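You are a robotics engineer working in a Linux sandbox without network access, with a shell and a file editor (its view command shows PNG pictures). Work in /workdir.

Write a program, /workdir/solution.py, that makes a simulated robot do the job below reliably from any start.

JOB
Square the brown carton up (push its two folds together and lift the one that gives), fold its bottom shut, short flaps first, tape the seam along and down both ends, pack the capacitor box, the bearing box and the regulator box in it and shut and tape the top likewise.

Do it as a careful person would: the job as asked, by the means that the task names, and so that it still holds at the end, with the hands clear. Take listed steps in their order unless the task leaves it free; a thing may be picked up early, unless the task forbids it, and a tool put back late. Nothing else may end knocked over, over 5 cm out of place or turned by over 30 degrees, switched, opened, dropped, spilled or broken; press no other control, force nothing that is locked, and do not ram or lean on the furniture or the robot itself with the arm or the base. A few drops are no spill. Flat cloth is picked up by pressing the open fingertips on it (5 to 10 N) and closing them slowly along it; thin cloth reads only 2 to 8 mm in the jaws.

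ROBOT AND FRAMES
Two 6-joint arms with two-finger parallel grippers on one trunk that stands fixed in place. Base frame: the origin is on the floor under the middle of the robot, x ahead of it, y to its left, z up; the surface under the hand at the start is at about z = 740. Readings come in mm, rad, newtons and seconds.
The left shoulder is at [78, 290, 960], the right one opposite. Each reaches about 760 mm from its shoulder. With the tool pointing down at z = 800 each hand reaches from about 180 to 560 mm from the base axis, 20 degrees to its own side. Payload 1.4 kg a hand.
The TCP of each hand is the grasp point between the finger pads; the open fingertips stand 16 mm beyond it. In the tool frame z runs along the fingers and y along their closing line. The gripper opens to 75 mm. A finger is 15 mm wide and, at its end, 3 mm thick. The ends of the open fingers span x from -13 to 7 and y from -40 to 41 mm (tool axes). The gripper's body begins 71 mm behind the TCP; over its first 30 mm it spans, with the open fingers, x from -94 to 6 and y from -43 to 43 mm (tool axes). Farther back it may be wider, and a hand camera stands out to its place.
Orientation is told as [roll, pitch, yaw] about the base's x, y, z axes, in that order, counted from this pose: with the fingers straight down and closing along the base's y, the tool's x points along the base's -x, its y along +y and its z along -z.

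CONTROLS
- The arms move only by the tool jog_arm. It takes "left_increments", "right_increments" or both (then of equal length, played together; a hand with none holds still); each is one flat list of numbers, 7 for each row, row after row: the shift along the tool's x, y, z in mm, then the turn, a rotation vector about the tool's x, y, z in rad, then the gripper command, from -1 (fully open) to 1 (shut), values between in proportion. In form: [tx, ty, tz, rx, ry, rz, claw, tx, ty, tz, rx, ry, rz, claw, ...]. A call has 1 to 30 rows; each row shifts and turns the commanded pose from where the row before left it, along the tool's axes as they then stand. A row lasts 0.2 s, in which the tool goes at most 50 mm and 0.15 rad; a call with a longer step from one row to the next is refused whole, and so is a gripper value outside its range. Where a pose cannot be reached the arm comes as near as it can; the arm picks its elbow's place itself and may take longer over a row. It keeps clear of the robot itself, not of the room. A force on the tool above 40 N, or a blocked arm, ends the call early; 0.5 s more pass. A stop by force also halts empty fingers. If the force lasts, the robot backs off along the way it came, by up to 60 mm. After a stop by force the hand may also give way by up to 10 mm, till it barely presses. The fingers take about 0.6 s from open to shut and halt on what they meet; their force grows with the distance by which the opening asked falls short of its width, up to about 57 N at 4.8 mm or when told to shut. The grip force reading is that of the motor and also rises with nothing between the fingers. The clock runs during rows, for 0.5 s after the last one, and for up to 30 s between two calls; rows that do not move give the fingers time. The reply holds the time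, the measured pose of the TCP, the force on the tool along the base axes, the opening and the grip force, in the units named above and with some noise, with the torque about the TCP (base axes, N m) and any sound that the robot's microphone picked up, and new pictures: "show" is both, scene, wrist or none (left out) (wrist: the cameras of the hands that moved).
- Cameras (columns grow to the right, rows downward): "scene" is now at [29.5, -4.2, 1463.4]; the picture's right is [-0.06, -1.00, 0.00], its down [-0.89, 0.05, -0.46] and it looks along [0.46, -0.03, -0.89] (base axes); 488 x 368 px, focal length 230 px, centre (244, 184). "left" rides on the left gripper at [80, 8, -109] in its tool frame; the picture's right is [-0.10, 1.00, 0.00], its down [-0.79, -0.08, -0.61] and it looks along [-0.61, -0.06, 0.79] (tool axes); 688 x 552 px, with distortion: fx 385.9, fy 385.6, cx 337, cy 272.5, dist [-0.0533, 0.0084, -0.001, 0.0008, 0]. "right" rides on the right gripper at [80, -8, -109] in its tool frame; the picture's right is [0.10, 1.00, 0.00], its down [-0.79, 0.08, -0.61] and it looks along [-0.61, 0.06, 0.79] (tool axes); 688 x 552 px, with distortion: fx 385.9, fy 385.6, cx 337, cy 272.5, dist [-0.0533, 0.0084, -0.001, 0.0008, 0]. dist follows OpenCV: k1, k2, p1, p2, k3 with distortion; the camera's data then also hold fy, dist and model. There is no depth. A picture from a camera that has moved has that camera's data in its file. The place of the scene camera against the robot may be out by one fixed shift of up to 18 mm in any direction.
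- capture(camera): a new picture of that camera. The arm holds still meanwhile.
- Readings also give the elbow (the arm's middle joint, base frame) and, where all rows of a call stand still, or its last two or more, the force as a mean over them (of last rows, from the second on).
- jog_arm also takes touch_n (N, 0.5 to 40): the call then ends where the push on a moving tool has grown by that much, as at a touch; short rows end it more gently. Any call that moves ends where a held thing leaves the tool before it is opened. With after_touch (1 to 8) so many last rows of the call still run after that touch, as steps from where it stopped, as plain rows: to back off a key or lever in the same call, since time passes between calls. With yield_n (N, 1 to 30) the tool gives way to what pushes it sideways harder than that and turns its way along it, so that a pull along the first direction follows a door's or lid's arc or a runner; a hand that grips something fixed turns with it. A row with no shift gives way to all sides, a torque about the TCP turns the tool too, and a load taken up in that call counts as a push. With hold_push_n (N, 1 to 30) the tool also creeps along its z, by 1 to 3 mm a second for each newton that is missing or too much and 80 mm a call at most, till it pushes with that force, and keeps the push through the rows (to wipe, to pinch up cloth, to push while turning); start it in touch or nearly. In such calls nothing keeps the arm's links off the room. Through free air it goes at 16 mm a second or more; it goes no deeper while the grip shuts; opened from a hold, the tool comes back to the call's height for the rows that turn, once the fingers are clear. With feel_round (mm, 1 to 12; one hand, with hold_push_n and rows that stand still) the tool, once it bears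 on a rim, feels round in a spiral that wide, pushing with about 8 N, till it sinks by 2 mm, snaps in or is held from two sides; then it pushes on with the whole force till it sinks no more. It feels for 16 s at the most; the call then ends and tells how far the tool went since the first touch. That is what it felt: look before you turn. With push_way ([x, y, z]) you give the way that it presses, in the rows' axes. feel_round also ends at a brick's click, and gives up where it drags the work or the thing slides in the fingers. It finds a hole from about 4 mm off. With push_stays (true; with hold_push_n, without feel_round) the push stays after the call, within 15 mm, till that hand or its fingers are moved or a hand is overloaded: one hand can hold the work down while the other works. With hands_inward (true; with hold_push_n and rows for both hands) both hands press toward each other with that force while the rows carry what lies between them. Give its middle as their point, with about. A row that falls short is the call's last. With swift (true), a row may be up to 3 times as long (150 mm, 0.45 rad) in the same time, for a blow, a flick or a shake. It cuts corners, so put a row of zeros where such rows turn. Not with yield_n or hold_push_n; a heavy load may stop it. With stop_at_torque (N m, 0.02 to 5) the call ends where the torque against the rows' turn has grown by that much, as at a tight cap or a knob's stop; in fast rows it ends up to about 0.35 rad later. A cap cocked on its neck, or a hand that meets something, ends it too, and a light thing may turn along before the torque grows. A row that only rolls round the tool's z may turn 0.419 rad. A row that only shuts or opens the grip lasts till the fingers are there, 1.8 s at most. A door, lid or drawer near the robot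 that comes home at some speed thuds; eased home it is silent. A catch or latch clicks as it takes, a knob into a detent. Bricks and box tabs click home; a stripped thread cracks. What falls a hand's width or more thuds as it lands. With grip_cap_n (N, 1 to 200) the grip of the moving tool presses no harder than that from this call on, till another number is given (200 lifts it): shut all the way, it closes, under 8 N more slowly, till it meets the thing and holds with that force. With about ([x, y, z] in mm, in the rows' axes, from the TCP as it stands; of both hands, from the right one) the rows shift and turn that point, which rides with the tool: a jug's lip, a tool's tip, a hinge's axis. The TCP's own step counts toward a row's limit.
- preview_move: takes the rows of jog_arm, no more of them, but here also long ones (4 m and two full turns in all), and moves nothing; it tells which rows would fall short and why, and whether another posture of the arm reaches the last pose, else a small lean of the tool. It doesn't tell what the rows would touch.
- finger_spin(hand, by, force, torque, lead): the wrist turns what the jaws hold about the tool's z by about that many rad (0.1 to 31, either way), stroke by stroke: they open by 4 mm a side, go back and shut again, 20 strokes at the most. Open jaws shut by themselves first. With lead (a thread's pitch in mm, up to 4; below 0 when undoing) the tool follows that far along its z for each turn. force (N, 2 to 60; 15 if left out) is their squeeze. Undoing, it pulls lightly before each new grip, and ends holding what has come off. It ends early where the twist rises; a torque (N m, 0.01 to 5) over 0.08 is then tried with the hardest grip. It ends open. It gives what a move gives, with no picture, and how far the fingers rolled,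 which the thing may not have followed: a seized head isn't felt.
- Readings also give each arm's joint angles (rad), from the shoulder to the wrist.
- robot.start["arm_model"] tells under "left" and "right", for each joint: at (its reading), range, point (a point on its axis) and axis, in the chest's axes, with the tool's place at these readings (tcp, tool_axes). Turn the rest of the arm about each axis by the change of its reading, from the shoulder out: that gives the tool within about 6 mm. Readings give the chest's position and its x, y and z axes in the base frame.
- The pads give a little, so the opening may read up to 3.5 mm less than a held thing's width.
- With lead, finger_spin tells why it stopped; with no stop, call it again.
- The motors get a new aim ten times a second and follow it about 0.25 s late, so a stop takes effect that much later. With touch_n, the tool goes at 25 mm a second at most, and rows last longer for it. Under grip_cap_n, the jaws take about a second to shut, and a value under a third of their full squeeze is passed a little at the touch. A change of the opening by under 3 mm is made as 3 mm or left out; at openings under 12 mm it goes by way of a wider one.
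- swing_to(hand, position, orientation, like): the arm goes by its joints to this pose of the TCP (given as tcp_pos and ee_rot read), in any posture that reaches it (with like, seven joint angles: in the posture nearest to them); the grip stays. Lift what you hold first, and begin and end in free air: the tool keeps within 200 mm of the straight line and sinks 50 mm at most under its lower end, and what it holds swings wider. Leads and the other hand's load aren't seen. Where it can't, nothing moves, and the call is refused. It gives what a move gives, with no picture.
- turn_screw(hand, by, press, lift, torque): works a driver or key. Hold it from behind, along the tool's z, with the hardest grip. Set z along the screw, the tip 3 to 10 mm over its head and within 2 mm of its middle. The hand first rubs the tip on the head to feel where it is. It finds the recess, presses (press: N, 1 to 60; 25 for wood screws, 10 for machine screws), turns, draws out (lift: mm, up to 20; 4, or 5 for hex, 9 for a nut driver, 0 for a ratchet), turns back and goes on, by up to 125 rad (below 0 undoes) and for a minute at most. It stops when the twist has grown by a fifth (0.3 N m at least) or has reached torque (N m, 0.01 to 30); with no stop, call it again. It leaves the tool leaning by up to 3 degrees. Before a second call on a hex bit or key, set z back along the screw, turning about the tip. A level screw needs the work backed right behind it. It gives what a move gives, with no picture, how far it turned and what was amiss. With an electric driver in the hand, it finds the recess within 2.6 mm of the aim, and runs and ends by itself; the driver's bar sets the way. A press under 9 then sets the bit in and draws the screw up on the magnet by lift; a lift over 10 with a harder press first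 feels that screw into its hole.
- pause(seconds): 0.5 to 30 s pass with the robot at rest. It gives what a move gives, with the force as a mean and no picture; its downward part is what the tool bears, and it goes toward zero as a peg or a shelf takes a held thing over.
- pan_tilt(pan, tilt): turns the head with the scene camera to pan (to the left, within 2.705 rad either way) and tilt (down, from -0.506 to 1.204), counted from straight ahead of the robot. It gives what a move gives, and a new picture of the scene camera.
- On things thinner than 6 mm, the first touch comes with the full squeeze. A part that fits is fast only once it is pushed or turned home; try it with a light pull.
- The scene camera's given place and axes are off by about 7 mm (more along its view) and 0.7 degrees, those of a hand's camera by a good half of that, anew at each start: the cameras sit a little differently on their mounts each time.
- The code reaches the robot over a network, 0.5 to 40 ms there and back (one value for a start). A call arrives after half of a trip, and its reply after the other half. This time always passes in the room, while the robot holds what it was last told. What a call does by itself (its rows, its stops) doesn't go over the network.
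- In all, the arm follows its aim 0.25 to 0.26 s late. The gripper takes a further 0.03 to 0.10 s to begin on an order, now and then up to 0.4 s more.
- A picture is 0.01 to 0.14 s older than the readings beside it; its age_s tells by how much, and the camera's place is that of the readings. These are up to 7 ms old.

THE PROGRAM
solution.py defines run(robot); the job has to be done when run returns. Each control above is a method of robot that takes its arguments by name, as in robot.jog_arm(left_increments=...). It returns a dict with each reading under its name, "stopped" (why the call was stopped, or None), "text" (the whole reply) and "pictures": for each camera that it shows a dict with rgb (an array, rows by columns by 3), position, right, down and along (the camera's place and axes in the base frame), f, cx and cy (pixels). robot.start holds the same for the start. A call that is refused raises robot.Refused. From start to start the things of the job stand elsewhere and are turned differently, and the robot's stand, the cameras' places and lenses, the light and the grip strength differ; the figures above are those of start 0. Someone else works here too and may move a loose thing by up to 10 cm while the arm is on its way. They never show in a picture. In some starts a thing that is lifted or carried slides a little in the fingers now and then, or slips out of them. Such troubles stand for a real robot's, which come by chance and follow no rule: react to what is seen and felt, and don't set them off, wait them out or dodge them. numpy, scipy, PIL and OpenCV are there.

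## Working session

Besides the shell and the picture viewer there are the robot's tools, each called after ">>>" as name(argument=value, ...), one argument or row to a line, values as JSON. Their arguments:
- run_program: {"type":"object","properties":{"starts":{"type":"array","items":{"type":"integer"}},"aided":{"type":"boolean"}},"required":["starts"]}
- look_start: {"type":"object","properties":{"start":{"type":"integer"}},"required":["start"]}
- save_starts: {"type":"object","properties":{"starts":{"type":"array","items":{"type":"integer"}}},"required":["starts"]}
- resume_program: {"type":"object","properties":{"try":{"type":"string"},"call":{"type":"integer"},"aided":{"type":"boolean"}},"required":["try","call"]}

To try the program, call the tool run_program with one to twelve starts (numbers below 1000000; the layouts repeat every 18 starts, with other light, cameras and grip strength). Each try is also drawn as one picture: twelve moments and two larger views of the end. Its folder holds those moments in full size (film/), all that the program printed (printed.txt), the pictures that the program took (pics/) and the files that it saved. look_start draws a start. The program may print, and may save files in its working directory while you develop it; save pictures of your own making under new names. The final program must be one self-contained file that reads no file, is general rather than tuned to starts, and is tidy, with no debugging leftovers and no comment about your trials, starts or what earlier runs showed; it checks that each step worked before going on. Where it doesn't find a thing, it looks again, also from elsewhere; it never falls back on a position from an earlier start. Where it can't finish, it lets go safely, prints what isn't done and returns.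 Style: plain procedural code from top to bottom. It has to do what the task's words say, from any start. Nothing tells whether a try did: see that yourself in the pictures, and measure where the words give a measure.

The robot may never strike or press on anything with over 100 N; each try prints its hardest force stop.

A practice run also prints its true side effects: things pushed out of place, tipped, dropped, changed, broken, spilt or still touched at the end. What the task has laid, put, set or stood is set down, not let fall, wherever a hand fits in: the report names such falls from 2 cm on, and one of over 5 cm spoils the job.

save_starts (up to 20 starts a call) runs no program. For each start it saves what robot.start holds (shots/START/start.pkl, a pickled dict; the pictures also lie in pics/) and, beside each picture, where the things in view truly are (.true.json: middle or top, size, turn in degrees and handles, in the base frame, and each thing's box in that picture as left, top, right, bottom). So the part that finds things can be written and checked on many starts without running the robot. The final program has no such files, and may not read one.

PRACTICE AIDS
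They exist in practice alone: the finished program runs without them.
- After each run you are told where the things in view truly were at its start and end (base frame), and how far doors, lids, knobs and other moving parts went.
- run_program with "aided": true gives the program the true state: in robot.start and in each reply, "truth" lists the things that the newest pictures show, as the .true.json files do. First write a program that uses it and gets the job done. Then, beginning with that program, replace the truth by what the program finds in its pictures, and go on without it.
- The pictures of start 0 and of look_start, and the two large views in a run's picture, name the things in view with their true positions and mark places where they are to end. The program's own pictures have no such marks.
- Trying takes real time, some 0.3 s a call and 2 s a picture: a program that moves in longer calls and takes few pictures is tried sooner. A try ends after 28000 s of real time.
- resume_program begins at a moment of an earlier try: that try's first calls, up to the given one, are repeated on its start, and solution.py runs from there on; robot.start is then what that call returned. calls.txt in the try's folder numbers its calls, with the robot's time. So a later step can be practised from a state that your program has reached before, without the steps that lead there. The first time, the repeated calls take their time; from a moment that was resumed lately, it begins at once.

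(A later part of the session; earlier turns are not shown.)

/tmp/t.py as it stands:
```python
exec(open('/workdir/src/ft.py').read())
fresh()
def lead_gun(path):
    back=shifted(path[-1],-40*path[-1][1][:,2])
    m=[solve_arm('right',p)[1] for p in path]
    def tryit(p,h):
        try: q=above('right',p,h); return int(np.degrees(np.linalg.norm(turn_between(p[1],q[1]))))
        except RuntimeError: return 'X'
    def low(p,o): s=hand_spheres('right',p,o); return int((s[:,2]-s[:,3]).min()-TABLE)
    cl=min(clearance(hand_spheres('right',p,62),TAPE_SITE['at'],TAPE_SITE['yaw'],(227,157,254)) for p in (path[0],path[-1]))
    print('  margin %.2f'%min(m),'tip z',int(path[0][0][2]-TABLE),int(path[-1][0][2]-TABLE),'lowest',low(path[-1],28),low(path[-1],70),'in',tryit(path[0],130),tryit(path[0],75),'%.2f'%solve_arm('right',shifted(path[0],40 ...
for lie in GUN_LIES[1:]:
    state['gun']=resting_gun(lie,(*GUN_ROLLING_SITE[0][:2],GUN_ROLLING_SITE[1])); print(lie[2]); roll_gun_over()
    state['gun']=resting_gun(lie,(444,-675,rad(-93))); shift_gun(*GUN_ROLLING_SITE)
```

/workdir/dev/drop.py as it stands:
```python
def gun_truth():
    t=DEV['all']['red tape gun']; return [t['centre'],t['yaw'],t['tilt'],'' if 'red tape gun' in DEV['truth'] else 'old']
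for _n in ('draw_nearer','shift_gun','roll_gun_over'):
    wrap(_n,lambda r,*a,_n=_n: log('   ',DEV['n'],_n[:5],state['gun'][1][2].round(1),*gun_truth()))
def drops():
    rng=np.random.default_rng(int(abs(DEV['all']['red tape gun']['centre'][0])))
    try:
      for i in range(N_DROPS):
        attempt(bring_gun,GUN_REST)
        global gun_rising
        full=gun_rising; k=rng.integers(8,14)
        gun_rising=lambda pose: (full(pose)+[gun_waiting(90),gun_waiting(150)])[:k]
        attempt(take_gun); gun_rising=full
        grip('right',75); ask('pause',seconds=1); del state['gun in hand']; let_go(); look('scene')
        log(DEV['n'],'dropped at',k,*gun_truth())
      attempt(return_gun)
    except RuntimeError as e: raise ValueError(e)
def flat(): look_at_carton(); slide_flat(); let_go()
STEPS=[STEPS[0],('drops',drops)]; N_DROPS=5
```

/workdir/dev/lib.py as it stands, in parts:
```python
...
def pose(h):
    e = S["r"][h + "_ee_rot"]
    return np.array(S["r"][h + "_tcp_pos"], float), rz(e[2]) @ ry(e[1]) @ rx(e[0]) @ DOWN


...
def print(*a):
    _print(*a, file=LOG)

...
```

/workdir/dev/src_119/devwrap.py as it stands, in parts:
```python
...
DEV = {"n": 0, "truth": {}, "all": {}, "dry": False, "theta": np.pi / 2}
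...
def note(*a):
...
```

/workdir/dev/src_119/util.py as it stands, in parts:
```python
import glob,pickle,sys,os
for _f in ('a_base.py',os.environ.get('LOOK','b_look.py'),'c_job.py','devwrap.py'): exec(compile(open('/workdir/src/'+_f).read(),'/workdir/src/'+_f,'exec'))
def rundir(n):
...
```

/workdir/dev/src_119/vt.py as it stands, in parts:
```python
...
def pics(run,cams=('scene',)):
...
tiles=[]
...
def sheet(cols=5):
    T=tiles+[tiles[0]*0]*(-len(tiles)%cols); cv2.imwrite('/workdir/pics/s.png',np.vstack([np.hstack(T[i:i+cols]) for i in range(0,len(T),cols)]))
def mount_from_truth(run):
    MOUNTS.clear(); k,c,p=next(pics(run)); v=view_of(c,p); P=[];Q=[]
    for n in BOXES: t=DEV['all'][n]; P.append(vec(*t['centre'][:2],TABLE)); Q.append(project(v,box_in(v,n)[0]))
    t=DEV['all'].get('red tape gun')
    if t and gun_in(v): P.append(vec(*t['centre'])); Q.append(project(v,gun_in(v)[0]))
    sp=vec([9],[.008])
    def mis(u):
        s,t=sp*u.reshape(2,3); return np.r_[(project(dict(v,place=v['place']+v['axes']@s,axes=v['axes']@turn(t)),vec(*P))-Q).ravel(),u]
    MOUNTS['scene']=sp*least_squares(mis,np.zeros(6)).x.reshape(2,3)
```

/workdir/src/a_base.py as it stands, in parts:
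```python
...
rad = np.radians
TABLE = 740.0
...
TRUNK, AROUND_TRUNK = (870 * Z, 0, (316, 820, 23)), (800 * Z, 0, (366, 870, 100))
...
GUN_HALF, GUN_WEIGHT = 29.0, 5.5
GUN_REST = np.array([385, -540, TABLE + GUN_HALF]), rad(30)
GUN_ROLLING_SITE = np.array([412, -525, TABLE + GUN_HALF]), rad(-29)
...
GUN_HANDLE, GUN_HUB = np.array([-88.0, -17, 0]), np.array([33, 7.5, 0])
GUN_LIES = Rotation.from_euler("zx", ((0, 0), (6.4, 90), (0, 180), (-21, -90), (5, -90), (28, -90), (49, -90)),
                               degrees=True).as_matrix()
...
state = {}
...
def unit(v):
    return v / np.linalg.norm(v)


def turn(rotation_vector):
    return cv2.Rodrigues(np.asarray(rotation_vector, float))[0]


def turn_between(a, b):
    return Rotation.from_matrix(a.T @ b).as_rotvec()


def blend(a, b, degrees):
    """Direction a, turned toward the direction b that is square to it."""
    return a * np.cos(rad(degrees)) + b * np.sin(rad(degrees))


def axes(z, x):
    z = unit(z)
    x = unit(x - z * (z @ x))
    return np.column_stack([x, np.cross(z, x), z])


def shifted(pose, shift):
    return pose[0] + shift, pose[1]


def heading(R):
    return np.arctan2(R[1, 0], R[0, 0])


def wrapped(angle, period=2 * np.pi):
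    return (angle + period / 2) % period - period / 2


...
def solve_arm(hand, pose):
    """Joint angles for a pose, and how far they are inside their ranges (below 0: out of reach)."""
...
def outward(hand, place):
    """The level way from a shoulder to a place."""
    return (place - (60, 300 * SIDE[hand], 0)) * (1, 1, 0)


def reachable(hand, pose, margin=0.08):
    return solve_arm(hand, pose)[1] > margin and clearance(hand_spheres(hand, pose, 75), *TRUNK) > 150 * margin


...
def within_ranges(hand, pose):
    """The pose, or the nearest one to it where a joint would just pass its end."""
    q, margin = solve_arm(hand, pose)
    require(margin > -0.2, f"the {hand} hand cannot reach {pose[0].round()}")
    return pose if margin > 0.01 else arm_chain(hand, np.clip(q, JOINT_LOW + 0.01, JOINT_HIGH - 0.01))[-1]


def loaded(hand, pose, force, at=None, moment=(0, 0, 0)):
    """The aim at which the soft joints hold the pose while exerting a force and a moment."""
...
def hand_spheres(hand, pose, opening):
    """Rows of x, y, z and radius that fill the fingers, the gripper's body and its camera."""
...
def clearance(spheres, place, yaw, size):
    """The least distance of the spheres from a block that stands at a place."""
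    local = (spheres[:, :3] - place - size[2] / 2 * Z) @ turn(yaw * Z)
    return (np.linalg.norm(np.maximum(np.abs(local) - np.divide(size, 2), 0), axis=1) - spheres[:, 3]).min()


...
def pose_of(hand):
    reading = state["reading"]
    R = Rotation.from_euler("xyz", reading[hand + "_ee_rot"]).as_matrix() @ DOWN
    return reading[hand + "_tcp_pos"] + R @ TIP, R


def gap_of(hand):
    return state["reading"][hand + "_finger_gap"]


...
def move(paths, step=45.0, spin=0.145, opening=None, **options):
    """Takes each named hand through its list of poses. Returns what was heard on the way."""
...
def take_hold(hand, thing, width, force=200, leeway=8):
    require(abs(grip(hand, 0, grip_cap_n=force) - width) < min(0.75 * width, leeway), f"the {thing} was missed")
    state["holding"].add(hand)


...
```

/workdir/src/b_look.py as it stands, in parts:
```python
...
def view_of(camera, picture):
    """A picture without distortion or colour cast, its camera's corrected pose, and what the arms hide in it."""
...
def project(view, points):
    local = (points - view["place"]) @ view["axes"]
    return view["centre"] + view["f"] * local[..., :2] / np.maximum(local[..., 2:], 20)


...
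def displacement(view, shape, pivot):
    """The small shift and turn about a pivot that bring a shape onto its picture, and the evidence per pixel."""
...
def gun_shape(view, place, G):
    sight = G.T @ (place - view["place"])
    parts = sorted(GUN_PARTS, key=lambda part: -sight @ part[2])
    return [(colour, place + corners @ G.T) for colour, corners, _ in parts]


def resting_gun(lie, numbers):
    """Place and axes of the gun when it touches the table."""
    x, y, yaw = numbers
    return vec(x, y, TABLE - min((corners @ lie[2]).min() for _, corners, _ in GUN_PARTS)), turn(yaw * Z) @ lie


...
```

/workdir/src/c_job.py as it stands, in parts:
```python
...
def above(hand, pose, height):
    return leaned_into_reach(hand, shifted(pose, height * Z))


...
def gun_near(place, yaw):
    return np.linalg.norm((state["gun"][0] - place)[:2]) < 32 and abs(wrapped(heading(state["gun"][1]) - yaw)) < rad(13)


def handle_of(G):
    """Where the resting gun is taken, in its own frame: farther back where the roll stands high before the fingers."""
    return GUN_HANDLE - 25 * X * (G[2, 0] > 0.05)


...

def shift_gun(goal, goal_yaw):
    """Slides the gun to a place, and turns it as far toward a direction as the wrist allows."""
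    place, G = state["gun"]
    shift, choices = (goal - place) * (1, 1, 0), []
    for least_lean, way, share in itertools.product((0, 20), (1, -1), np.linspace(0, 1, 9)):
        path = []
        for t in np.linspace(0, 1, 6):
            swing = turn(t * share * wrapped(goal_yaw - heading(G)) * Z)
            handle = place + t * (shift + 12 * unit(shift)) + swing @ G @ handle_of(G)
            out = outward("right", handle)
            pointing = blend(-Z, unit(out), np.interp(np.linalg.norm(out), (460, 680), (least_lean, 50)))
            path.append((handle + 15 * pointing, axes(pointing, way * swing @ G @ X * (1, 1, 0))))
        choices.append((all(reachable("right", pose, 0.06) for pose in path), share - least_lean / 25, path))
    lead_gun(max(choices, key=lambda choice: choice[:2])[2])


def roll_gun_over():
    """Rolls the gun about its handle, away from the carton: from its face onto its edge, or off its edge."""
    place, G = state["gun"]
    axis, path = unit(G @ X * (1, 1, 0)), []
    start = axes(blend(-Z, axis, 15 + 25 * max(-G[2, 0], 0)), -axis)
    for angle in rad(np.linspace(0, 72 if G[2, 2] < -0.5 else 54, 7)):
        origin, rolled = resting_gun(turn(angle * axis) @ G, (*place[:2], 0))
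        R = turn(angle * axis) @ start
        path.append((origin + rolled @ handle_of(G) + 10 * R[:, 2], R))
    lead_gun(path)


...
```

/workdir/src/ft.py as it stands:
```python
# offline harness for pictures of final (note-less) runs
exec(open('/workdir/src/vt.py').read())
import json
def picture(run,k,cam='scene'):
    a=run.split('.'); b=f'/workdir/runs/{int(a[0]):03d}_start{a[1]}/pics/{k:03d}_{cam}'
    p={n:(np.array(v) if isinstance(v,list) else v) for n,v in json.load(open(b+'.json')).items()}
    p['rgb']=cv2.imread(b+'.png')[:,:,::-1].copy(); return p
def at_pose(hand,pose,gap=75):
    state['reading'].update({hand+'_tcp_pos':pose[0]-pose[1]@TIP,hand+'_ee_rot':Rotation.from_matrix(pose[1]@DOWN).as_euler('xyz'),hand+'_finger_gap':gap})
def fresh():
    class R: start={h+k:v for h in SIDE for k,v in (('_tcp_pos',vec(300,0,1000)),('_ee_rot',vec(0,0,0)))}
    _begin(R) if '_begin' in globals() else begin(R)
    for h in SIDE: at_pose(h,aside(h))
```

```bash
cd /workdir; cat > /tmp/t2.py <<'E'
exec(open('/workdir/src/vt.py').read())
for run,ks in (('120.124',(194,208)),('120.126',(45,)),('120.127',(190,246)),('120.131',(166,180)),('120.125',(121,))):
    for k,c,p in pics(run,('right',)):
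        if k in ks:
            v=view_of(c,p); sh=gun_shape(v,*state['gun']); tip=pose_of('right')[0]
            s,t,share=displacement(v,sh,tip)
            sh2=[(c,tip+s+(q-tip)@t.T) for c,q in sh]
            h=state['gun'][0]+state['gun'][1]@handle_of(state['gun'][1])
            print(run,k,'shift',s.round(),'at handle',(tip+s+t@(h-tip)-h).round(),'%.2f'%share,'h',h.round(),'tool z',pose_of('right')[1][:,2],'true-seen',(DEV['all']['red tape gun']['centre']-state['gun'][0]).round())
            im=(v['rgb'][:,:,::-1]*140).clip(0,255).astype(np.uint8).copy()
            for S,col in ((sh,(255,0,0)),(sh2,(0,255,0))):
                for _,q in S[:2]: cv2.polylines(im,[cv2.convexHull(project(v,q).astype(np.int32))],True,col,2)
            im=cv2.resize(im,(340,272)); cv2.putText(im,f'{run} {k}',(3,13),0,.45,(255,255,0),1); tiles.append(im)
sheet(4)
E
python3 /tmp/t2.py
```

```text
120.131 166 shift [4. 7. 2.] at handle [3. 4. 2.] 0.40 h [ 310. -439.  765.] tool z [ 0. -0. -1.] true-seen [ 4. 19. -1.]
120.131 180 shift [5. 5. 3.] at handle [4. 3. 3.] 0.41 h [ 312. -436.  765.] tool z [ 0. -0. -1.] true-seen [ 5. 18. -1.]
```

View /workdir/pics/s.png

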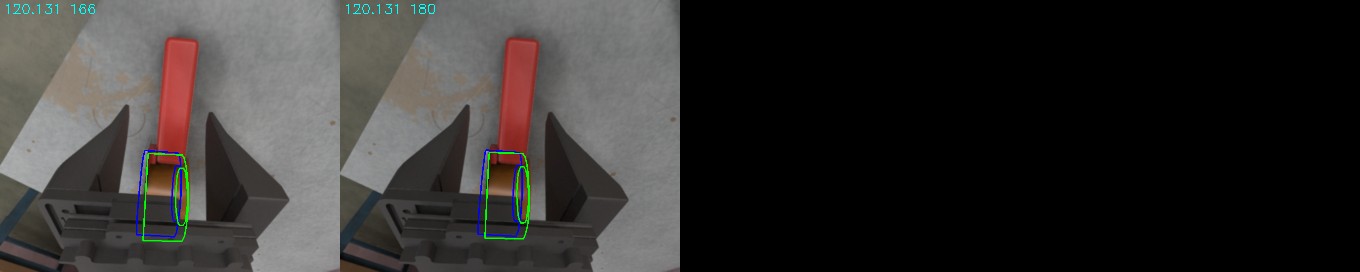

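```bash
cd /workdir; sed -i "s/for run,ks in .*/for run,ks in (('120.124',(195,)),('120.126',(46,60)),('120.127',(191,247)),('120.125',(122,))):/; s/for _,q in S\[:2\]/for _,q in [x for x in S if len(x[1])==8]/" /tmp/t2.py; python3 /tmp/t2.py
```

```text
120.124 195 shift [-2.  1. -6.] at handle [-5.  3. -6.] 0.98 h [ 581. -564.  765.] tool z [ 0.4 -0.2 -0.9] true-seen [-6. -7. -1.]
120.126 46 shift [-6.  4. -2.] at handle [-16.   7.  -0.] 0.99 h [ 396. -703.  765.] tool z [ 0.2 -0.2 -1. ] true-seen [-12.  -8.  -1.]
120.126 60 shift [-9.  2. -0.] at handle [-16.   6.   0.] 0.99 h [ 417. -704.  765.] tool z [ 0.2 -0.2 -0.9] true-seen [-11. -10.  -1.]
120.127 191 shift [ 5. -5.  8.] at handle [ 4. -9.  8.] 0.98 h [ 587. -596.  765.] tool z [ 0.5 -0.3 -0.8] true-seen [ 4. -4. -1.]
120.127 247 shift [-5.  4. 17.] at handle [-9.  0. 17.] 0.84 h [ 617. -549.  765.] tool z [ 0.5 -0.2 -0.8] true-seen [ 7. -4. -1.]
120.125 122 shift [-1.  4.  2.] at handle [-5.  6.  2.] 0.99 h [ 512. -586.  765.] tool z [ 0.3 -0.2 -1. ] true-seen [-2. -1. -1.]
```

View /workdir/pics/s.png

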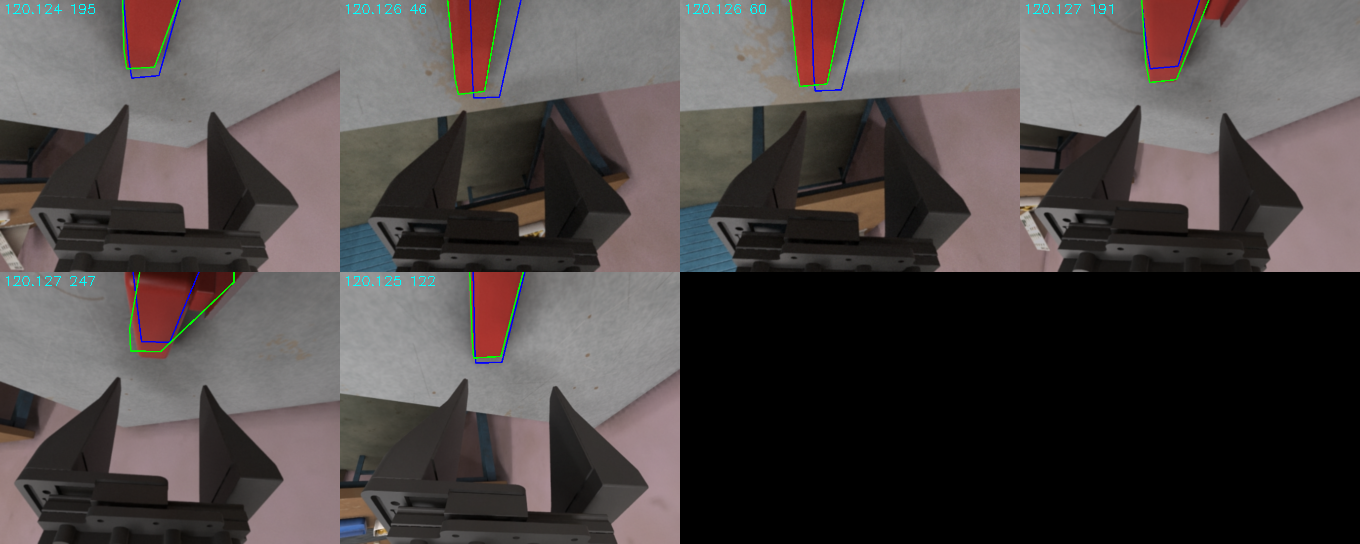

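```bash
cd /workdir/src; python3 - <<'E'
s=open('c_job.py').read()
a=s.index('def shift_gun'); b=s.index('def roll_gun_over')
s=s[:a]+'''def clear_of_roll(pose):
    (place, G), spheres = state["gun"], hand_spheres("right", pose, 30)
    x, y, z = ((spheres[:, :3] - place) @ G - GUN_HUB).T
    return all(np.hypot(np.maximum(np.hypot(x, y) - 55, 0), np.maximum(abs(z) - GUN_HALF, 0)) > spheres[:, 3])


def shift_gun(goal, goal_yaw):
    """Slides the gun to a place and turns it as far toward a direction as the wrist allows, or first draws it nearer."""
    place, G = state["gun"]
    shift, hub, choices = (goal - place) * (1, 1, 0), place + G @ GUN_HUB, []
    for lean, way, share in itertools.product((0, -10, 10, -20, 20), (1, -1), np.linspace(0, 1, 9)):
        path = []
        for t in np.linspace(0, 1, 6):
            swing = turn(t * share * wrapped(goal_yaw - heading(G)) * Z)
            handle = place + t * (shift + 12 * unit(shift)) + swing @ G @ handle_of(G)
            out = outward("right", handle)
            pointing = blend(-Z, unit(out), lean + np.interp(np.linalg.norm(out), (460, 680), (0, 50)))
            path.append((handle + 15 * pointing, axes(pointing, way * swing @ G @ X * (1, 1, 0))))
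        if clear_of_roll(path[0]) and all(reachable("right", pose, 0.04) for pose in path):
            choices.append((share - abs(lean) / 25, path))
    if choices:
        lead_gun(max(choices, key=lambda choice: choice[0])[1])
    else:
        draw_nearer("right", hub + (hub[2] - TABLE) * Z, 10)


'''+s[b:]
open('c_job.py','w').write(s)
E
./sub c_job.py <<'E'
        place, G = state["gun"]
        face_up, hub = G[2, 2] > 0.5, place + G @ GUN_HUB
        goal = site if face_up else GUN_ROLLING_SITE
        to_hub, to_handle = (np.linalg.norm(outward("right", part)) for part in (hub, place + G @ GUN_HANDLE))
        if to_handle > max(590, to_hub + 60):
            draw_nearer("right", hub + (hub[2] - TABLE) * Z, 10)
        elif not gun_near(*goal):
===>
        face_up = state["gun"][1][2, 2] > 0.5
        goal = site if face_up else GUN_ROLLING_SITE
        if not gun_near(*goal):
=====
    take_hold("right", "tape gun's handle", 31, leeway=12)
===>
    note("at handle", (pose_of("right")[0] - path[0][0]).round(), np.degrees(turn_between(path[0][1], pose_of("right")[1])).round())
    take_hold("right", "tape gun's handle", 31, leeway=12)
=====
            note("!!", trouble)
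===>
            note("!!", trouble, gap_of("left"), gap_of("right"))
E
cat > /tmp/t3.py <<'E'
exec(open('/workdir/src/ft.py').read())
fresh(); import time
R=[]
def lead_gun(path):
    back=shifted(path[-1],-40*path[-1][1][:,2])
    try: above('right',path[0],130); above('right',path[0],75); within_ranges('right',shifted(path[0],40*Z)); above('right',back,10); above('right',back,80); R.append('.')
    except RuntimeError: R.append('X')
def draw_nearer(*a): R.append('d')
t0=time.time()
print('yaw -180..150 step 30')
for lie in GUN_LIES[[0,2,3,6]]:
    print(lie[2])
    for y in (-450,-560,-680):
        for x in (290,340,420,500,580):
            for yaw in range(-180,180,30):
                state['gun']=resting_gun(lie,(x,y,rad(yaw))); shift_gun(*(GUN_REST if lie[2,2]>.5 else GUN_ROLLING_SITE))
            R.append(' ')
        print(y,''.join(R)); R.clear()
print((time.time()-t0)/720)
E
python3 /tmp/t3.py
```

```text
yaw -180..150 step 30
[0. 0. 1.]
-450 .....d...... .....d...... ............ ............ d..........d 
-560 ............ ............ ............ ............ d.........dd 
-680 ............ ............ ............ .........ddd d........ddd 
[ 0.  0. -1.]
-450 .....d...... ............ ............ ............ d..........d 
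-560 ............ ............ ............ ............ d.........dd 
-680 ............ ............ ............ d.........dd d........ddd 
[ 0.4 -0.9  0. ]
-450 .....d...... ............ ............ dd........dd dd........dd 
-560 ............ ............ d.........dd dd........dd dd........dd 
-680 .........ddd d........ddd d........ddd d........ddd d........ddd 
[-0.8 -0.7  0. ]
-450 ............ ............ ............ ............ ............ 
-560 ............ ............ ............ ............ ............ 
-680 X.......X... ............ ............ ............ ............ 
0.14468344615565407
```

```bash
cd /workdir/src; ./sub c_job.py <<'E'
def draw_nearer(hand, top, force):
    """Drags a thing that no grasp reaches toward the shoulder, with the fingertips on its top."""
    out = unit(outward(hand, top))
===>
def draw_nearer(hand, top, way, force):
    """Drags a thing that no grasp reaches along a way, with the fingertips on its top."""
    out = unit(outward(hand, top))
=====
    move({hand: [loaded(hand, pose, -force * Z), loaded(hand, shifted(pose, -90 * out), -force * (Z + 0.4 * out)),
                 shifted(pose, 60 * Z - 90 * out)]}, step=15)
===>
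    move({hand: [loaded(hand, pose, -force * Z), loaded(hand, shifted(pose, way), force * (0.4 * unit(way) - Z)),
                 shifted(pose, way + 60 * Z)]}, step=15)
=====
            draw_nearer("left", state["boxes"][name][0] + state["boxes"][name][2] * Z, 3)
===>
            place, _, size = state["boxes"][name]
            draw_nearer("left", place + size * Z, -90 * unit(outward("left", place)), 3)
=====
        draw_nearer("right", hub + (hub[2] - TABLE) * Z, 10)
===>
        way = ((340, -480, 0) - hub) * (1, 1, 0)
        draw_nearer("right", hub + (hub[2] - TABLE) * Z, way * min(90 / np.linalg.norm(way), 1), 10)
=====
(*place[:2], 0))
===>
(*(place + 20 * angle * axis)[:2], 0))
=====
    """Slides the gun to a place and turns it as far toward a direction as the wrist allows, or first draws it nearer."""
===>
    """Slides the gun to a place and turns it toward a direction as far as the wrist allows, or draws it nearer."""
E
python3 /tmp/t.py 2>&1 | grep margin | sed -n '1~2p' | cut -c1-90
sed 's/N_DROPS=5/N_DROPS=3/' ../dev/drop.py > /tmp/x.py; NODRY=1 EXTRA=/tmp/x.py ./mk 99 120.124 192 120.126 152 120.127 300 120.131 164; for r in 124:192 126:153 127:300 131:164; do sed -n "${r#*:}p" ../runs/120_start${r%:*}/calls.txt; done
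```

```text
  margin 0.58 tip z 7 23 lowest 9 -7 in 0 0 0.82 out 0 0 carton 50
  margin 0.27 tip z 19 80 lowest 63 43 in 0 0 0.93 out 4 X carton 33
  margin 0.58 tip z 15 25 lowest 10 -6 in 0 0 0.83 out 0 0 carton 50
  margin 0.58 tip z 80 63 lowest 48 31 in 0 0 0.92 out 0 0 carton 50
  margin 0.52 tip z 123 89 lowest 73 56 in 0 0 0.95 out 0 0 carton 50
  margin 0.48 tip z 154 113 lowest 97 80 in 0 0 1.00 out 0 0 carton 50
192 287.8 s capture
153 213.3 s jog_arm
300 431.2 s capture
164 247.4 s capture
```

```bash
cd /workdir/src; cat > /tmp/t4.py <<'E'
exec(open('/workdir/src/ft.py').read())
fresh(); np.set_printoptions(precision=2)
def lead_gun(path):
    back=shifted(path[-1],-40*path[-1][1][:,2])
    print('  ',round(min(solve_arm('right',p)[1] for p in path),2),[round(solve_arm('right',shifted(back,h*Z))[1],2) for h in (10,50,80)],solve_arm('right',shifted(back,80*Z))[0],int(clearance(hand_spheres('right',shifted(back,80*Z),75),*TRUNK)))
for dx,dy,yaw in ((0,0,-29),(-30,0,-29),(0,30,-29),(0,0,-42),(0,0,-16),(-22,22,-42)):
    state['gun']=resting_gun(GUN_LIES[2],(GUN_ROLLING_SITE[0][0]+dx,GUN_ROLLING_SITE[0][1]+dy,GUN_ROLLING_SITE[1]+rad(yaw+29))); roll_gun_over()
E
python3 /tmp/t4.py | sed 's/np.float64//g'
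```

```text
   0.27 [(0.0), (-0.09), (-0.17)] [-1.09  0.91  1.29  1.71  0.43 -0.91] 126
   0.19 [(-0.05), (-0.14), (-0.22)] [-1.16  0.89  1.36  1.76  0.48 -1.01] 124
   0.31 [(0.16), (0.06), (-0.03)] [-1.06  0.8   1.5   1.56  0.41 -0.84] 99
   0.27 [(0.28), (0.28), (0.28)] [-1.11  0.61  1.77  1.07  0.32 -0.41] 81
   -0.25 [(-0.48), (-0.56), (-0.64)] [-1.06  1.23  0.73  2.18  0.58 -1.16] 176
   0.27 [(0.29), (0.29), (0.29)] [-1.14  0.54  1.89  1.1   0.33 -0.49] 58
```

```bash
cd /workdir/src; ./sub a_base.py <<'E'
np.array([412, -525, TABLE + GUN_HALF]), rad(-29)
===>
np.array([405, -538, TABLE + GUN_HALF]), rad(-44)
E
./sub c_job.py <<'E'
for height in (10, 80)]})
===>
for height in (10, 60)]})
E
python3 /tmp/t4.py | sed 's/np.float64//g'; python3 /tmp/t.py 2>&1 | grep margin | sed -n '1~2p' | cut -c1-90;  NODRY=1 EXTRA=/tmp/x.py ./mk 99 120.124 192 120.127 300 120.131 164
```

```text
   0.27 [(0.28), (0.28), (0.28)] [-1.14  0.61  1.76  1.07  0.32 -0.4 ] 84
   0.28 [(0.31), (0.31), (0.27)] [-1.22  0.63  1.75  1.26  0.35 -0.62] 81
   0.27 [(0.27), (0.27), (0.27)] [-1.1   0.5   1.94  0.89  0.31 -0.28] 60
   0.36 [(0.3), (0.3), (0.3)] [-1.13  0.31  2.26  0.14  0.33  0.37] 53
   0.27 [(-0.0), (-0.1), (-0.18)] [-1.13  0.92  1.28  1.71  0.43 -0.9 ] 130
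   0.35 [(0.29), (0.29), (0.29)] [-1.16  0.23  2.35  0.22  0.32  0.26] 33
  margin 0.59 tip z 7 23 lowest 9 -7 in 0 0 0.83 out 0 0 carton 43
  margin 0.27 tip z 19 80 lowest 63 43 in 0 0 0.97 out 0 0 carton 28
  margin 0.58 tip z 15 25 lowest 10 -6 in 0 0 0.84 out 0 0 carton 43
  margin 0.57 tip z 80 63 lowest 48 31 in 0 0 0.91 out 0 0 carton 44
  margin 0.55 tip z 123 89 lowest 73 56 in 0 0 0.94 out 0 0 carton 45
  margin 0.56 tip z 154 113 lowest 97 80 in 0 0 0.99 out 0 0 carton 52
```

>>> resume_program(
  try="120_start131",
  call=164,
  aided=true,
)

```text
start 131: the program ran to its end; ended at 551 s after 198 calls; force stops 0; side effects: none; picture: runs/121_start131/film.png
truly, at the start (base frame, mm): brown carton middle [459.0, -12.0, 742.0], turned -102.0 degrees; capacitor box middle [323.0, 314.0, 758.0], turned -18.0 degrees; brown carton inside top [415.0, -3.0, 818.0], turned -102.0 degrees; bearing box middle [309.0, 151.0, 754.0], turned 96.0 degrees; regulator box middle [514.0, 247.0, 762.0], turned 131.0 degrees; brown carton back bottom flap middle [342.0, -141.0, 751.0], turned to 0.0 degrees (shut 90.0, open 0.0); brown carton front bottom flap middle [372.0, 6.0, 742.0], turned to 0.0 degrees (shut 90.0, open 0.0); brown carton left bottom flap middle [383.0, 39.0, 748.0], turned to 0.0 degrees (shut 90.0, open 0.0); brown carton back wall middle [429.0, -159.0, 751.0], turned to 178.0 degrees (shut 90.0, open 0.0); brown carton left wall middle [466.0, 22.0, 748.0], turned to 2.0 degrees (shut 90.0, open 0.0); brown carton back top flap middle [516.0, -177.0, 751.0], turned to 0.0 degrees (shut 90.0, open 0.0); brown carton front top flap middle [546.0, -30.0, 742.0], turned to 0.0 degrees (shut 90.0, open 0.0);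 brown carton left top flap middle [549.0, 5.0, 748.0], turned to 0.0 degrees (shut 90.0, open 0.0)
truly, at the end (base frame, mm): brown carton middle [459.0, -12.0, 742.0], turned -102.0 degrees; capacitor box middle [323.0, 314.0, 758.0], turned -18.0 degrees; brown carton inside top [415.0, -3.0, 818.0], turned -102.0 degrees; bearing box middle [309.0, 151.0, 754.0], turned 96.0 degrees; regulator box middle [514.0, 247.0, 762.0], turned 131.0 degrees; red tape gun middle [512.0, -464.0, 769.0], turned 9.0 degrees; brown carton left bottom flap middle [383.0, 39.0, 748.0], turned to 0.0 degrees (shut 90.0, open 0.0)
truly, parts that move: brown carton back bottom flap turns from 90 (shut) to 0 (open) degrees: 0 at the start, 0 to 0 on the way, 0 at the end; brown carton front bottom flap turns from 90 (shut) to 0 (open) degrees: 0 at the start, 0 to 0 on the way, 0 at the end; brown carton left bottom flap turns from 90 (shut) to 0 (open) degrees: 0 at the start, 0 to 0 on the way, 0 at the end; brown carton back wall turns from 90 (shut) to 0 (open) degrees: 178 at the start, 178 to 178 on the way, 178 at the end; brown carton left wall turns from 90 (shut) to 0 (open) degrees: 2 at the start, 2 to 2 on the way, 2 at the end; brown carton back top flap turns from 90 (shut) to 0 (open) degrees: 0 at the start, 0 to 0 on the way, 0 at the end; brown carton front top flap turns from 90 (shut) to 0 (open) degrees: 0 at the start, 0 to 0 on the way, 0 at the end; brown carton left top flap turns from 90 (shut) to 0 (open) degrees: 0 at the start, 0 to 0 on the way, 0 at the end
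```

>>> resume_program(
  try="120_start124",
  call=192,
  aided=true,
)

```text
start 124: the program ran to its end; ended at 661 s after 233 calls; force stops 1, the hardest at 40 N; side effects: none; picture: runs/122_start124/film.png
truly, at the start (base frame, mm): brown carton middle [375.0, -67.0, 742.0], turned -87.0 degrees; capacitor box middle [365.0, 196.0, 758.0], turned -130.0 degrees; brown carton inside top [330.0, -69.0, 818.0], turned -87.0 degrees; bearing box middle [471.0, 190.0, 754.0], turned 100.0 degrees; regulator box middle [423.0, 92.0, 762.0], turned 172.0 degrees; brown carton front bottom flap middle [286.0, -72.0, 742.0], turned to 0.0 degrees (shut 90.0, open 0.0); brown carton left bottom flap middle [288.0, -36.0, 748.0], turned to 0.0 degrees (shut 90.0, open 0.0); brown carton left wall middle [373.0, -32.0, 748.0], turned to 2.0 degrees (shut 90.0, open 0.0); brown carton back bottom flap middle [293.0, -221.0, 751.0], turned to 0.0 degrees (shut 90.0, open 0.0); brown carton back wall middle [382.0, -217.0, 751.0], turned to 178.0 degrees (shut 90.0, open 0.0); brown carton front top flap middle [463.0, -63.0, 742.0], turned to 0.0 degrees (shut 90.0, open 0.0); brown carton left top flap middle [458.0, -28.0, 748.0], turned to 0.0 degrees (shut 90.0, open 0.0); brown carton back top flap middle [471.0, -213.0, 751.0], turned to 0.0 degrees (shut 90.0, open 0.0); red tape gun middle [374.0, -470.0, 769.0], turned 10.0 degrees
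truly, at the end (base frame, mm): brown carton middle [374.0, -48.0, 742.0], turned -88.0 degrees; capacitor box middle [365.0, 196.0, 758.0], turned -130.0 degrees; brown carton inside top [330.0, -49.0, 819.0], turned -88.0 degrees; bearing box middle [471.0, 190.0, 754.0], turned 100.0 degrees; regulator box middle [423.0, 92.0, 762.0], turned 172.0 degrees; red tape gun middle [374.0, -465.0, 769.0], turned 11.0 degrees; brown carton back bottom flap middle [290.0, -200.0, 751.0], turned to 0.0 degrees (shut 90.0, open 0.0)
truly, parts that move: brown carton front bottom flap turns from 90 (shut) to 0 (open) degrees: 0 at the start, 0 to 0 on the way, -0 at the end; brown carton left bottom flap turns from 90 (shut) to 0 (open) degrees: 0 at the start, 0 to 0 on the way, 0 at the end; brown carton left wall turns from 90 (shut) to 0 (open) degrees: 2 at the start, 2 to 2 on the way, 2 at the end; brown carton back bottom flap turns from 90 (shut) to 0 (open) degrees: 0 at the start, 0 to 0 on the way, 0 at the end; brown carton back wall turns from 90 (shut) to 0 (open) degrees: 178 at the start, 178 to 178 on the way, 178 at the end; brown carton front top flap turns from 90 (shut) to 0 (open) degrees: 0 at the start, 0 to 0 on the way, 0 at the end; brown carton left top flap turns from 90 (shut) to 0 (open) degrees: 0 at the start, 0 to 0 on the way, 0 at the end; brown carton back top flap turns from 90 (shut) to 0 (open) degrees: 0 at the start, 0 to 0 on the way, 0 at the end
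```

```bash
cd /workdir; for s in 121_start131 122_start124; do echo "# $s"; grep -v "offset\|gun held\|==\|v gun" runs/$s/log.txt | sed 's/\.0//g; s/  */ /g; s/| w=.*//' | cut -c1-130; done
```

```text
# 121_start131
 168 at handle [ 3. -1. 4.] [-0. -0. 0.] 
 ## 172 ["right hand out of reach, approached as far as the arm can: row 2 (row 2: the arm would meet the robot's body; short by 2
 172 !! a move fell short 74.4 70 
 187 at handle [ 2. -2. 4.] [-0. -1. -0.] 
 192 shift [0. 0. 1.] [396, -525, 769] 27 0 
 ## 202 ['heard: thud']
213 dropped at 13 [641, -505, 769] 121 0 old
 217 draw_ [0. 0. 1.] [577, -486, 769] 128 0 
 217 shift [0. 0. 1.] [577, -486, 769] 128 0 
 221 draw_ [0. 0. 1.] [505, -473, 769] 131 0 
 221 shift [0. 0. 1.] [505, -473, 769] 131 0 
 225 at handle [ 3. -2. 9.] [-0. -1. 0.] 
 230 shift [0. 0. 1.] [403, -557, 769] 29 0 
250 dropped at 9 [431, -450, 827] 107 90 
 254 at handle [-2. -1. -3.] [0. 1. 0.] 
 259 shift [-0.8 -0.7 0. ] [418, -528, 827] 34 90 
 263 at handle [ 1. -3. 9.] [1. 0. 0.] 
 268 shift [-0.8 -0.7 0. ] [407, -524, 827] -45 90 
 272 at handle [ 0. -2. 8.] [-0. -1. 0.] 
 277 roll_ [-0.8 -0.7 0. ] [404, -552, 769] -15 0 
 281 at handle [ 2. -2. 7.] [ 1. -1. 0.] 
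 286 shift [0. 0. 1.] [381, -535, 769] 27 0 
307 dropped at 12 [375, -527, 767] 101 174 
 311 at handle [ 0. -6. 9.] [-0. -1. -0.] 
 316 shift [ 0. 0. -1.] [433, -516, 767] 29 176 
 320 at handle [ 2. -3. 7.] [ 1. -0. 0.] 
 325 shift [ 0. 0. -1.] [405, -535, 767] -46 176 
 329 at handle [ 2. -3. 6.] [-1. -1. -0.] 
 334 roll_ [ 0. 0. -1.] [400, -534, 789] -67 90 
 338 at handle [ 1. -4. 6.] [-0. -1. -0.] 
 343 shift [ 0.4 -0.9 0. ] [422, -520, 789] -43 90 
 347 at handle [ 2. -3. 5.] [-0. -0. -0.] 
 352 roll_ [ 0.4 -0.9 0. ] [434, -540, 769] -68 0 
 356 at handle [ 1. -5. 7.] [-0. -0. -0.] 
 361 shift [0. 0. 1.] [512, -464, 769] 9 0 
# 122_start124
 196 draw_ [ 0.4 -0.9 0. ] [433, -493, 789] 127 90 
 196 shift [ 0.4 -0.9 0. ] [433, -493, 789] 127 90 
 ## 199 ['stopped in row 6 (right hand): the force on the tool passed its limit at 40 N (the readings are from after the stop); th
 199 !! a move was stopped (stopped in row 6 (right hand): the force on the tool passed its limit at 40 N (the readings are from a
 214 at handle [ 2. -2. 7.] [-0. -1. 0.] 
 219 shift [ 0.4 -0.9 0. ] [402, -559, 789] 21 90 
 223 at handle [ 3. -3. 6.] [ 1. -0. 0.] 
 228 shift [ 0.4 -0.9 0. ] [390, -526, 789] -42 90 
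 232 at handle [ 1. -0. 3.] [-0. -0. 0.] 
 237 roll_ [ 0.4 -0.9 0. ] [386, -548, 769] -71 0 
 241 at handle [ 2. -3. 5.] [-0. -1. -0.] 
 246 shift [0. 0. 1.] [365, -535, 769] 31 0 
267 dropped at 11 [467, -483, 789] 113 90 
 271 draw_ [ 0.4 -0.9 0. ] [396, -504, 767] 116 176 
 271 shift [ 0.4 -0.9 0. ] [396, -504, 767] 116 176 
 275 at handle [-1. -3. 7.] [-0. -1. -0.] 
 280 shift [ 0. 0. -1.] [387, -553, 767] 18 176 
 284 at handle [ 3. -1. 4.] [ 1. -0. -0.] 
 289 shift [ 0. 0. -1.] [397, -526, 767] -43 175 
 293 at handle [ 1. -1. 4.] [-0. -0. -0.] 
 298 roll_ [ 0. 0. -1.] [356, -522, 789] -53 90 
 302 at handle [ 0. -3. 3.] [-0. -1. -0.] 
 307 shift [ 0.4 -0.9 0. ] [401, -535, 789] -45 90 
 311 at handle [ 1. -1. 4.] [-0. -1. -0.] 
 316 roll_ [ 0.4 -0.9 0. ] [399, -554, 769] -65 0 
 320 at handle [ 1. -2. 4.] [-1. -1. -0.] 
 325 shift [0. 0. 1.] [365, -537, 769] 31 0 
 ## 335 ['heard: thud']
346 dropped at 13 [593, -618, 769] 92 0 old
 350 draw_ [0. 0. 1.] [530, -571, 769] 104 0 
 350 shift [0. 0. 1.] [530, -571, 769] 104 0 
 354 at handle [ 0. -5. 10.] [-0. -1. 0.]
 359 shift [0. 0. 1.] [416, -572, 769] 11 0 
 363 at handle [ 0. -4. 6.] [ 1. -1. 0.] 
 368 shift [0. 0. 1.] [379, -548, 769] 32 0 
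388 dropped at 9 [413, -448, 826] 110 90 
 392 at handle [-1. -3. 6.] [-1. -1. -0.] 
 397 shift [-0.8 -0.7 0. ] [312, -608, 789] 35 90 
 401 at handle [ 1. -3. 6.] [ 1. -0. -0.] 
 406 shift [ 0.4 -0.9 0. ] [392, -526, 789] -43 90 
 410 at handle [-1. -3. 3.] [-0. -1. 0.] 
 415 roll_ [ 0.4 -0.9 0. ] [389, -548, 769] -64 0 
 419 at handle [ 0. -2. 5.] [-0. -1. -0.] 
 424 shift [0. 0. 1.] [374, -465, 769] 11 0 
```

```bash
cd /workdir/src; ./sub c_job.py <<'E'
    return all(np.hypot(np.maximum(np.hypot(x, y) - 55, 0), np.maximum(abs(z) - GUN_HALF, 0)) > spheres[:, 3])
===>
    room = np.hypot(np.maximum(np.hypot(x, y) - 55, 0), np.maximum(abs(z) - GUN_HALF, 0)) - spheres[:, 3]
    return all(room > 0.11 * np.linalg.norm(spheres[:, :3] - pose[0], axis=1))
=====
"tape gun's handle", 31, leeway=12)
===>
"tape gun's handle", 36, leeway=19)
E
sed -i 's/GUN_LIES\[\[0,2,3,6\]\]/GUN_LIES[[0,1,3,4,6]]/; s/(-450,-560,-680)/(-460,-640)/' /tmp/t3.py; python3 /tmp/t3.py
NODRY=1 ./mk 16; cd ..; grep -h "room\|spread\| down" runs/118_start11[2-4]/log.txt | sed 's/| w=.*yaw//; s/\.\([] ]\)/\1/g; s/  */ /g' | cut -c1-150
```

```text
yaw -180..150 step 30
[0. 0. 1.]
-460 .....d...... .....d...... ............ ............ d.........dd 
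-640 ............ ............ ............ d........ddd d........ddd 
[0.1 1.  0. ]
-460 .....d...... ............ d.........dd dd........dd ddd......ddd 
-640 d........ddd d........ddd dd......dddd dd.......ddd dd.......ddd 
[ 0.4 -0.9  0. ]
-460 .....d...... ............ d..........d dd........dd ddd......ddd 
-640 .........ddd d........ddd d........ddd dd.......ddd dd.......ddd 
[-0.1 -1.   0. ]
-460 ............ ............ ............ ............ d..........d 
-640 ............ ............ ............ ..........dd d........ddd 
[-0.8 -0.7  0. ]
-460 ............ ............ ............ ............ ............ 
-640 .........X.. X........... ...X..X..... ............ ............ 
0.11467119852701822
 243 == lay the tape gun down after the bottom t=363 real=522 -54
 297 down [ 2.9 -3.8 6.9] -80 cap [ -2 -25 -15] 3/3
 313 room [75 -5] [7] -80 cap [ -2 -27 -15] 3/0
 315 down [ 5.7 -6.7 15.6] -80 cap [ -2 -27 -16] 4/0
 318 spread -80 cap [ -3 -27 -54] 5/0
 321 room [75 41] [9] -80 cap [ -3 -27 -54] 5/0
 355 room [75 40] [9] -80 cap [ -3 -27 -54] 5/0
 373 down [ 3.7 -5.5 10.5] -80 cap [ -3 -27 -54] 5/0 bea [ -2 -27 10] 5/7
 389 room [-10 40] [10 8] -80 cap [ -3 -27 -54] 5/0 bea [ -1 -34 10] 7/0
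 392 down [ 7.8 -8.1 12.5] -80 cap [ -3 -27 -55] 4/1 bea [ -0 -34 11] 6/1
 395 spread -82 cap [ -4 -27 -57] -0/0 bea [ 1 -34 53] 5/0
 398 room [24 51] [11 2] -82 cap [ -4 -27 -57] -0/0 bea [ 1 -34 53] 5/0
 416 down [ 1.9 -3.1 4.1] -82 cap [ -4 -27 -57] -0/0 reg [ -6 -21 -5] 3/4 bea [ 1 -34 53] 5/0
 603 == lay the tape gun down after the top t=874 real=1128 -57
 277 == lay the tape gun down after the bottom t=406 real=599 -52
 330 down [ 0.9 -3.1 10.3] -88 cap [ -2 -21 -17] 2/6
 346 room [75 -4] [6] -88 cap [ -2 -22 -17] 3/4
 350 down [ 7.2 -10 17.2] -88 cap [ -2 -23 -17] 3/4
 353 spread -87 cap [ -4 -28 -52] 0/4
 356 room [75 35] [5] -87 cap [ -4 -28 -52] 0/4
 374 down [ 1.7 -5.3 11.6] -87 cap [ -4 -28 -52] 0/4 bea [ -2 -24 16] 1/4
 390 room [-3 35] [4 7] -87 cap [ -4 -28 -52] 0/4 bea [ -1 -34 16] 1/0
 393 down [ 9.6 -10.4 11.5] -87 cap [ -4 -28 -52] 0/4 bea [ -1 -34 16] 1/0
 396 spread -87 cap [ -4 -28 -57] 0/4 bea [ -4 -34 49] 1/0
 399 room [35 41] [3 3] -86 cap [ -3 -28 -57] 0/4 bea [ -4 -34 49] 1/0
 415 down [ 0.6 -2.2 8.2] -86 cap [ -3 -28 -57] 0/4 reg [ -2 -18 -1] 1/13 bea [ -4 -34 49] 1/0
 583 == lay the tape gun down after the top t=839 real=1147 -54
 270 == lay the tape gun down after the bottom t=394 real=585 -55
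 324 down [1.3 0.4 6.8] -86 cap [ -5 -23 -20] -4/5
 340 room [75 -0] [-1] -86 cap [ -4 -28 -21] -5/3
 342 down [ 4.5 -10 14.4] -86 cap [ -4 -28 -21] -5/3
 345 spread -85 cap [ -5 -28 -56] -3/3
 348 room [75 40] [-4] -85 cap [ -5 -28 -56] -3/3
 366 down [ 3.3 -6.2 12.6] -85 cap [ -5 -28 -56] -3/3 bea [ 3 -22 9] -4/4
 382 room [-13 39] [-6 9] -85 cap [ -5 -28 -56] -3/3 bea [ 4 -34 9] -3/0
 386 down [ 6.8 -7.8 8.3] -86 cap [ -4 -28 -56] -0/3 bea [ 3 -35 9] -2/0
 389 spread -90 cap [ -4 -28 -56] 0/3 bea [ 2 -34 53] 0/0
 392 room [23 53] [-2 3] -90 cap [ -4 -28 -56] 0/3 bea [ 2 -34 53] 0/0
 411 down [ 0.2 -1.4 2.4] -90 cap [ -4 -28 -56] 0/3 reg [ 0 -23 -9] -5/4 bea [ 2 -34 53] 0/0
 570 == lay the tape gun down after the top t=822 real=1142 -56
```

>>> run_program(
  starts=[130],
  aided=true,
)

```text
start 130: the program ran to its end; ended at 611 s after 432 calls; force stops 0; side effects: none; picture: runs/123_start130/film.png
truly, at the start (base frame, mm): brown carton middle [440.0, -175.0, 742.0], turned -90.0 degrees; capacitor box middle [302.0, -25.0, 758.0], turned -4.0 degrees; brown carton inside top [395.0, -175.0, 818.0], turned -90.0 degrees; bearing box middle [430.0, 42.0, 754.0], turned 141.0 degrees; regulator box middle [361.0, 126.0, 762.0], turned -96.0 degrees; brown carton left bottom flap middle [355.0, -140.0, 748.0], turned to 0.0 degrees (shut 90.0, open 0.0); brown carton front bottom flap middle [351.0, -175.0, 742.0], turned to 0.0 degrees (shut 90.0, open 0.0); brown carton left wall middle [440.0, -140.0, 748.0], turned to 2.0 degrees (shut 90.0, open 0.0); brown carton back bottom flap middle [351.0, -325.0, 751.0], turned to 0.0 degrees (shut 90.0, open 0.0); brown carton back wall middle [440.0, -325.0, 751.0], turned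 to 178.0 degrees (shut 90.0, open 0.0); brown carton left top flap middle [525.0, -140.0, 748.0], turned to 0.0 degrees (shut 90.0, open 0.0); brown carton front top flap middle [529.0, -175.0, 742.0], turned to 0.0 degrees (shut 90.0, open 0.0); brown carton back top flap middle [529.0, -325.0, 751.0], turned to 0.0 degrees (shut 90.0, open 0.0)
truly, at the end (base frame, mm): brown carton middle [456.0, 30.0, 792.0], turned -78.0 degrees; capacitor box middle [437.0, 23.0, 764.0], turned -78.0 degrees; brown carton inside top [381.0, 13.0, 748.0], turned -78.0 degrees; bearing box middle [331.0, 2.0, 758.0], turned 103.0 degrees; regulator box middle [387.0, 11.0, 768.0], turned -76.0 degrees; brown carton left top flap middle [357.0, 120.0, 877.0], turned to -1.3 degrees (shut 90.0, open 0.0); red tape gun middle [386.0, -539.0, 769.0], turned 31.0 degrees; brown carton left wall middle [357.0, 119.0, 792.0], turned to 87.4 degrees (shut 90.0, open 0.0); brown carton front top flap middle [455.0, 30.0, 881.0], turned to 0.9 degrees (shut 90.0, open 0.0); brown carton left bottom flap middle [367.0, 82.0, 748.0], turned to 94.1 degrees (shut 90.0, open 0.0); brown carton back top flap middle [308.0, -10.0, 881.0], turned to 0.5 degrees (shut 90.0, open 0.0)
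truly, parts that move: brown carton left bottom flap turns from 90 (shut) to 0 (open) degrees: 0 at the start, 0 to 172 on the way, 94.1 at the end; brown carton front bottom flap turns from 90 (shut) to 0 (open) degrees: 0 at the start, -5.8 to 90.5 on the way, 90.3 at the end; brown carton left wall turns from 90 (shut) to 0 (open) degrees: 2 at the start, 2 to 135 on the way, 87.4 at the end; brown carton back bottom flap turns from 90 (shut) to 0 (open) degrees: 0 at the start, -5.4 to 90.5 on the way, 90.3 at the end; brown carton back wall turns from 90 (shut) to 0 (open) degrees: 178 at the start, 45 to 178 on the way, 92.6 at the end; brown carton left top flap turns from 90 (shut) to 0 (open) degrees: 0 at the start, -3.9 to 0 on the way, -1.3 at the end; brown carton front top flap turns from 90 (shut) to 0 (open) degrees: 0 at the start, -5.9 to 5.5 on the way, 0.9 at the end; brown carton back top flap turns from 90 (shut) to 0 (open) degrees: 0 at the start, 0 to 7.7 on the way, 0.5 at the end
```

```bash
cd /workdir; sed -n '/== pack the cap/,$p' runs/123_start130/log.txt | sed 's/| w=.*yaw//; s/\.\([] ]\)/\1/g; s/  */ /g' | cut -c1-170; grep "folded" runs/123_start130/log.txt | cut -c1-50
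```

```text
 320 == pack the capacitor box t=480 real=404 -84
 330 again [-3 -2 0] -84
 331 held capacitor box [0 2 0]
 336 offset carton left [9 3 6] [ 1 -2 -2] 0.7 [364 -13]
 340 down [ 1.6 -0.6 6.3] -84 cap [ -1 -25 -11] 3/8
 v capacitor box 343 f386 [ 14 -13 -24] (75, 36, 36)
 345 == pack the bearing box t=508 real=428 -84 cap [ -0 -25 -12] 4/8
 353 offset carton left [9 2 6] [ 1 -2 -2] 0.84 [363 -7]
 v capacitor box 356 f386 [ 13 -11 -22] (75, 36, 36)
 356 room [75 -9] [9] -84 cap [ -0 -25 -12] 4/8
 359 down [ 4.8 -5.3 16.3] -84 cap [ 0 -25 -12] 5/7
 362 spread -83 cap [ -2 -26 -53] 5/7
 v capacitor box 365 f386 [ 13 -12 -2] (75, 36, 36)
 365 room [75 46] [3] -83 cap [ -1 -26 -53] 5/7
 373 again [-3 -2 0] -83 cap [ -1 -26 -53] 5/7
 374 held bearing box [0 4 0]
 379 offset carton left [8 4 8] [ 1 -2 -2] 0.62 [369 -2]
 383 down [ 4.4 -5.1 13.3] -83 cap [ -2 -26 -53] 5/7 bea [ -3 -22 10] 4/6
 388 == pack the regulator box t=559 real=465 -83 cap [ -2 -26 -53] 5/7 bea [ -1 -34 10] 4/0
 396 offset carton left [8 4 8] [ 1 -2 -2] 0.78 [368 0]
 v capacitor box 399 f386 [ 14 -13 -3] (75, 36, 36)
 399 room [-12 40] [10 5] -83 cap [ -2 -26 -53] 5/7 bea [ -1 -34 10] 4/0
 ## 402 ['the left forearm leant on something, up to 5 N']
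 402 down [ 4.9 -5.9 15.3] -82 cap [ -2 -26 -56] 2/6 bea [ -1 -34 10] 4/0
 ## 403 ['the left forearm leant on something, up to 7 N']
 405 spread -80 cap [ -1 -27 -57] -0/5 bea [ -2 -34 50] 1/0
 v capacitor box 408 f386 [ 13 -12 -1] (75, 36, 36)
 408 room [27 52] [-0 2] -79 cap [ -2 -27 -57] 0/5 bea [ -3 -34 49] 1/0
 416 again [-3 -4 0] -79 cap [ -2 -27 -57] 0/5
 417 held regulator box [0 5 1]
 422 offset carton left [8 3 6] [ 1 -2 -2] 0.37 [377 8]
 427 down [ 2.5 -1.5 4 ] -79 cap [ -1 -28 -57] 0/3 reg [ -0 -22 -9] 3/7 bea [ -2 -34 50] 1/0
 432 == fold the short flaps of the top t=611 real=506 -78 cap [ -1 -28 -57] -0/3 reg [ 0 -24 -6] 2/3 bea [ -3 -35 51] 1/0
  117 folded right 159 5 | w=85 bf=-2 br=149 [354.
  147 folded left 176 5 | w=93 bf=-6 bl=172 br=85 
  176 folded right 174 5 | w=87 bl=98 br=172 [362.
```

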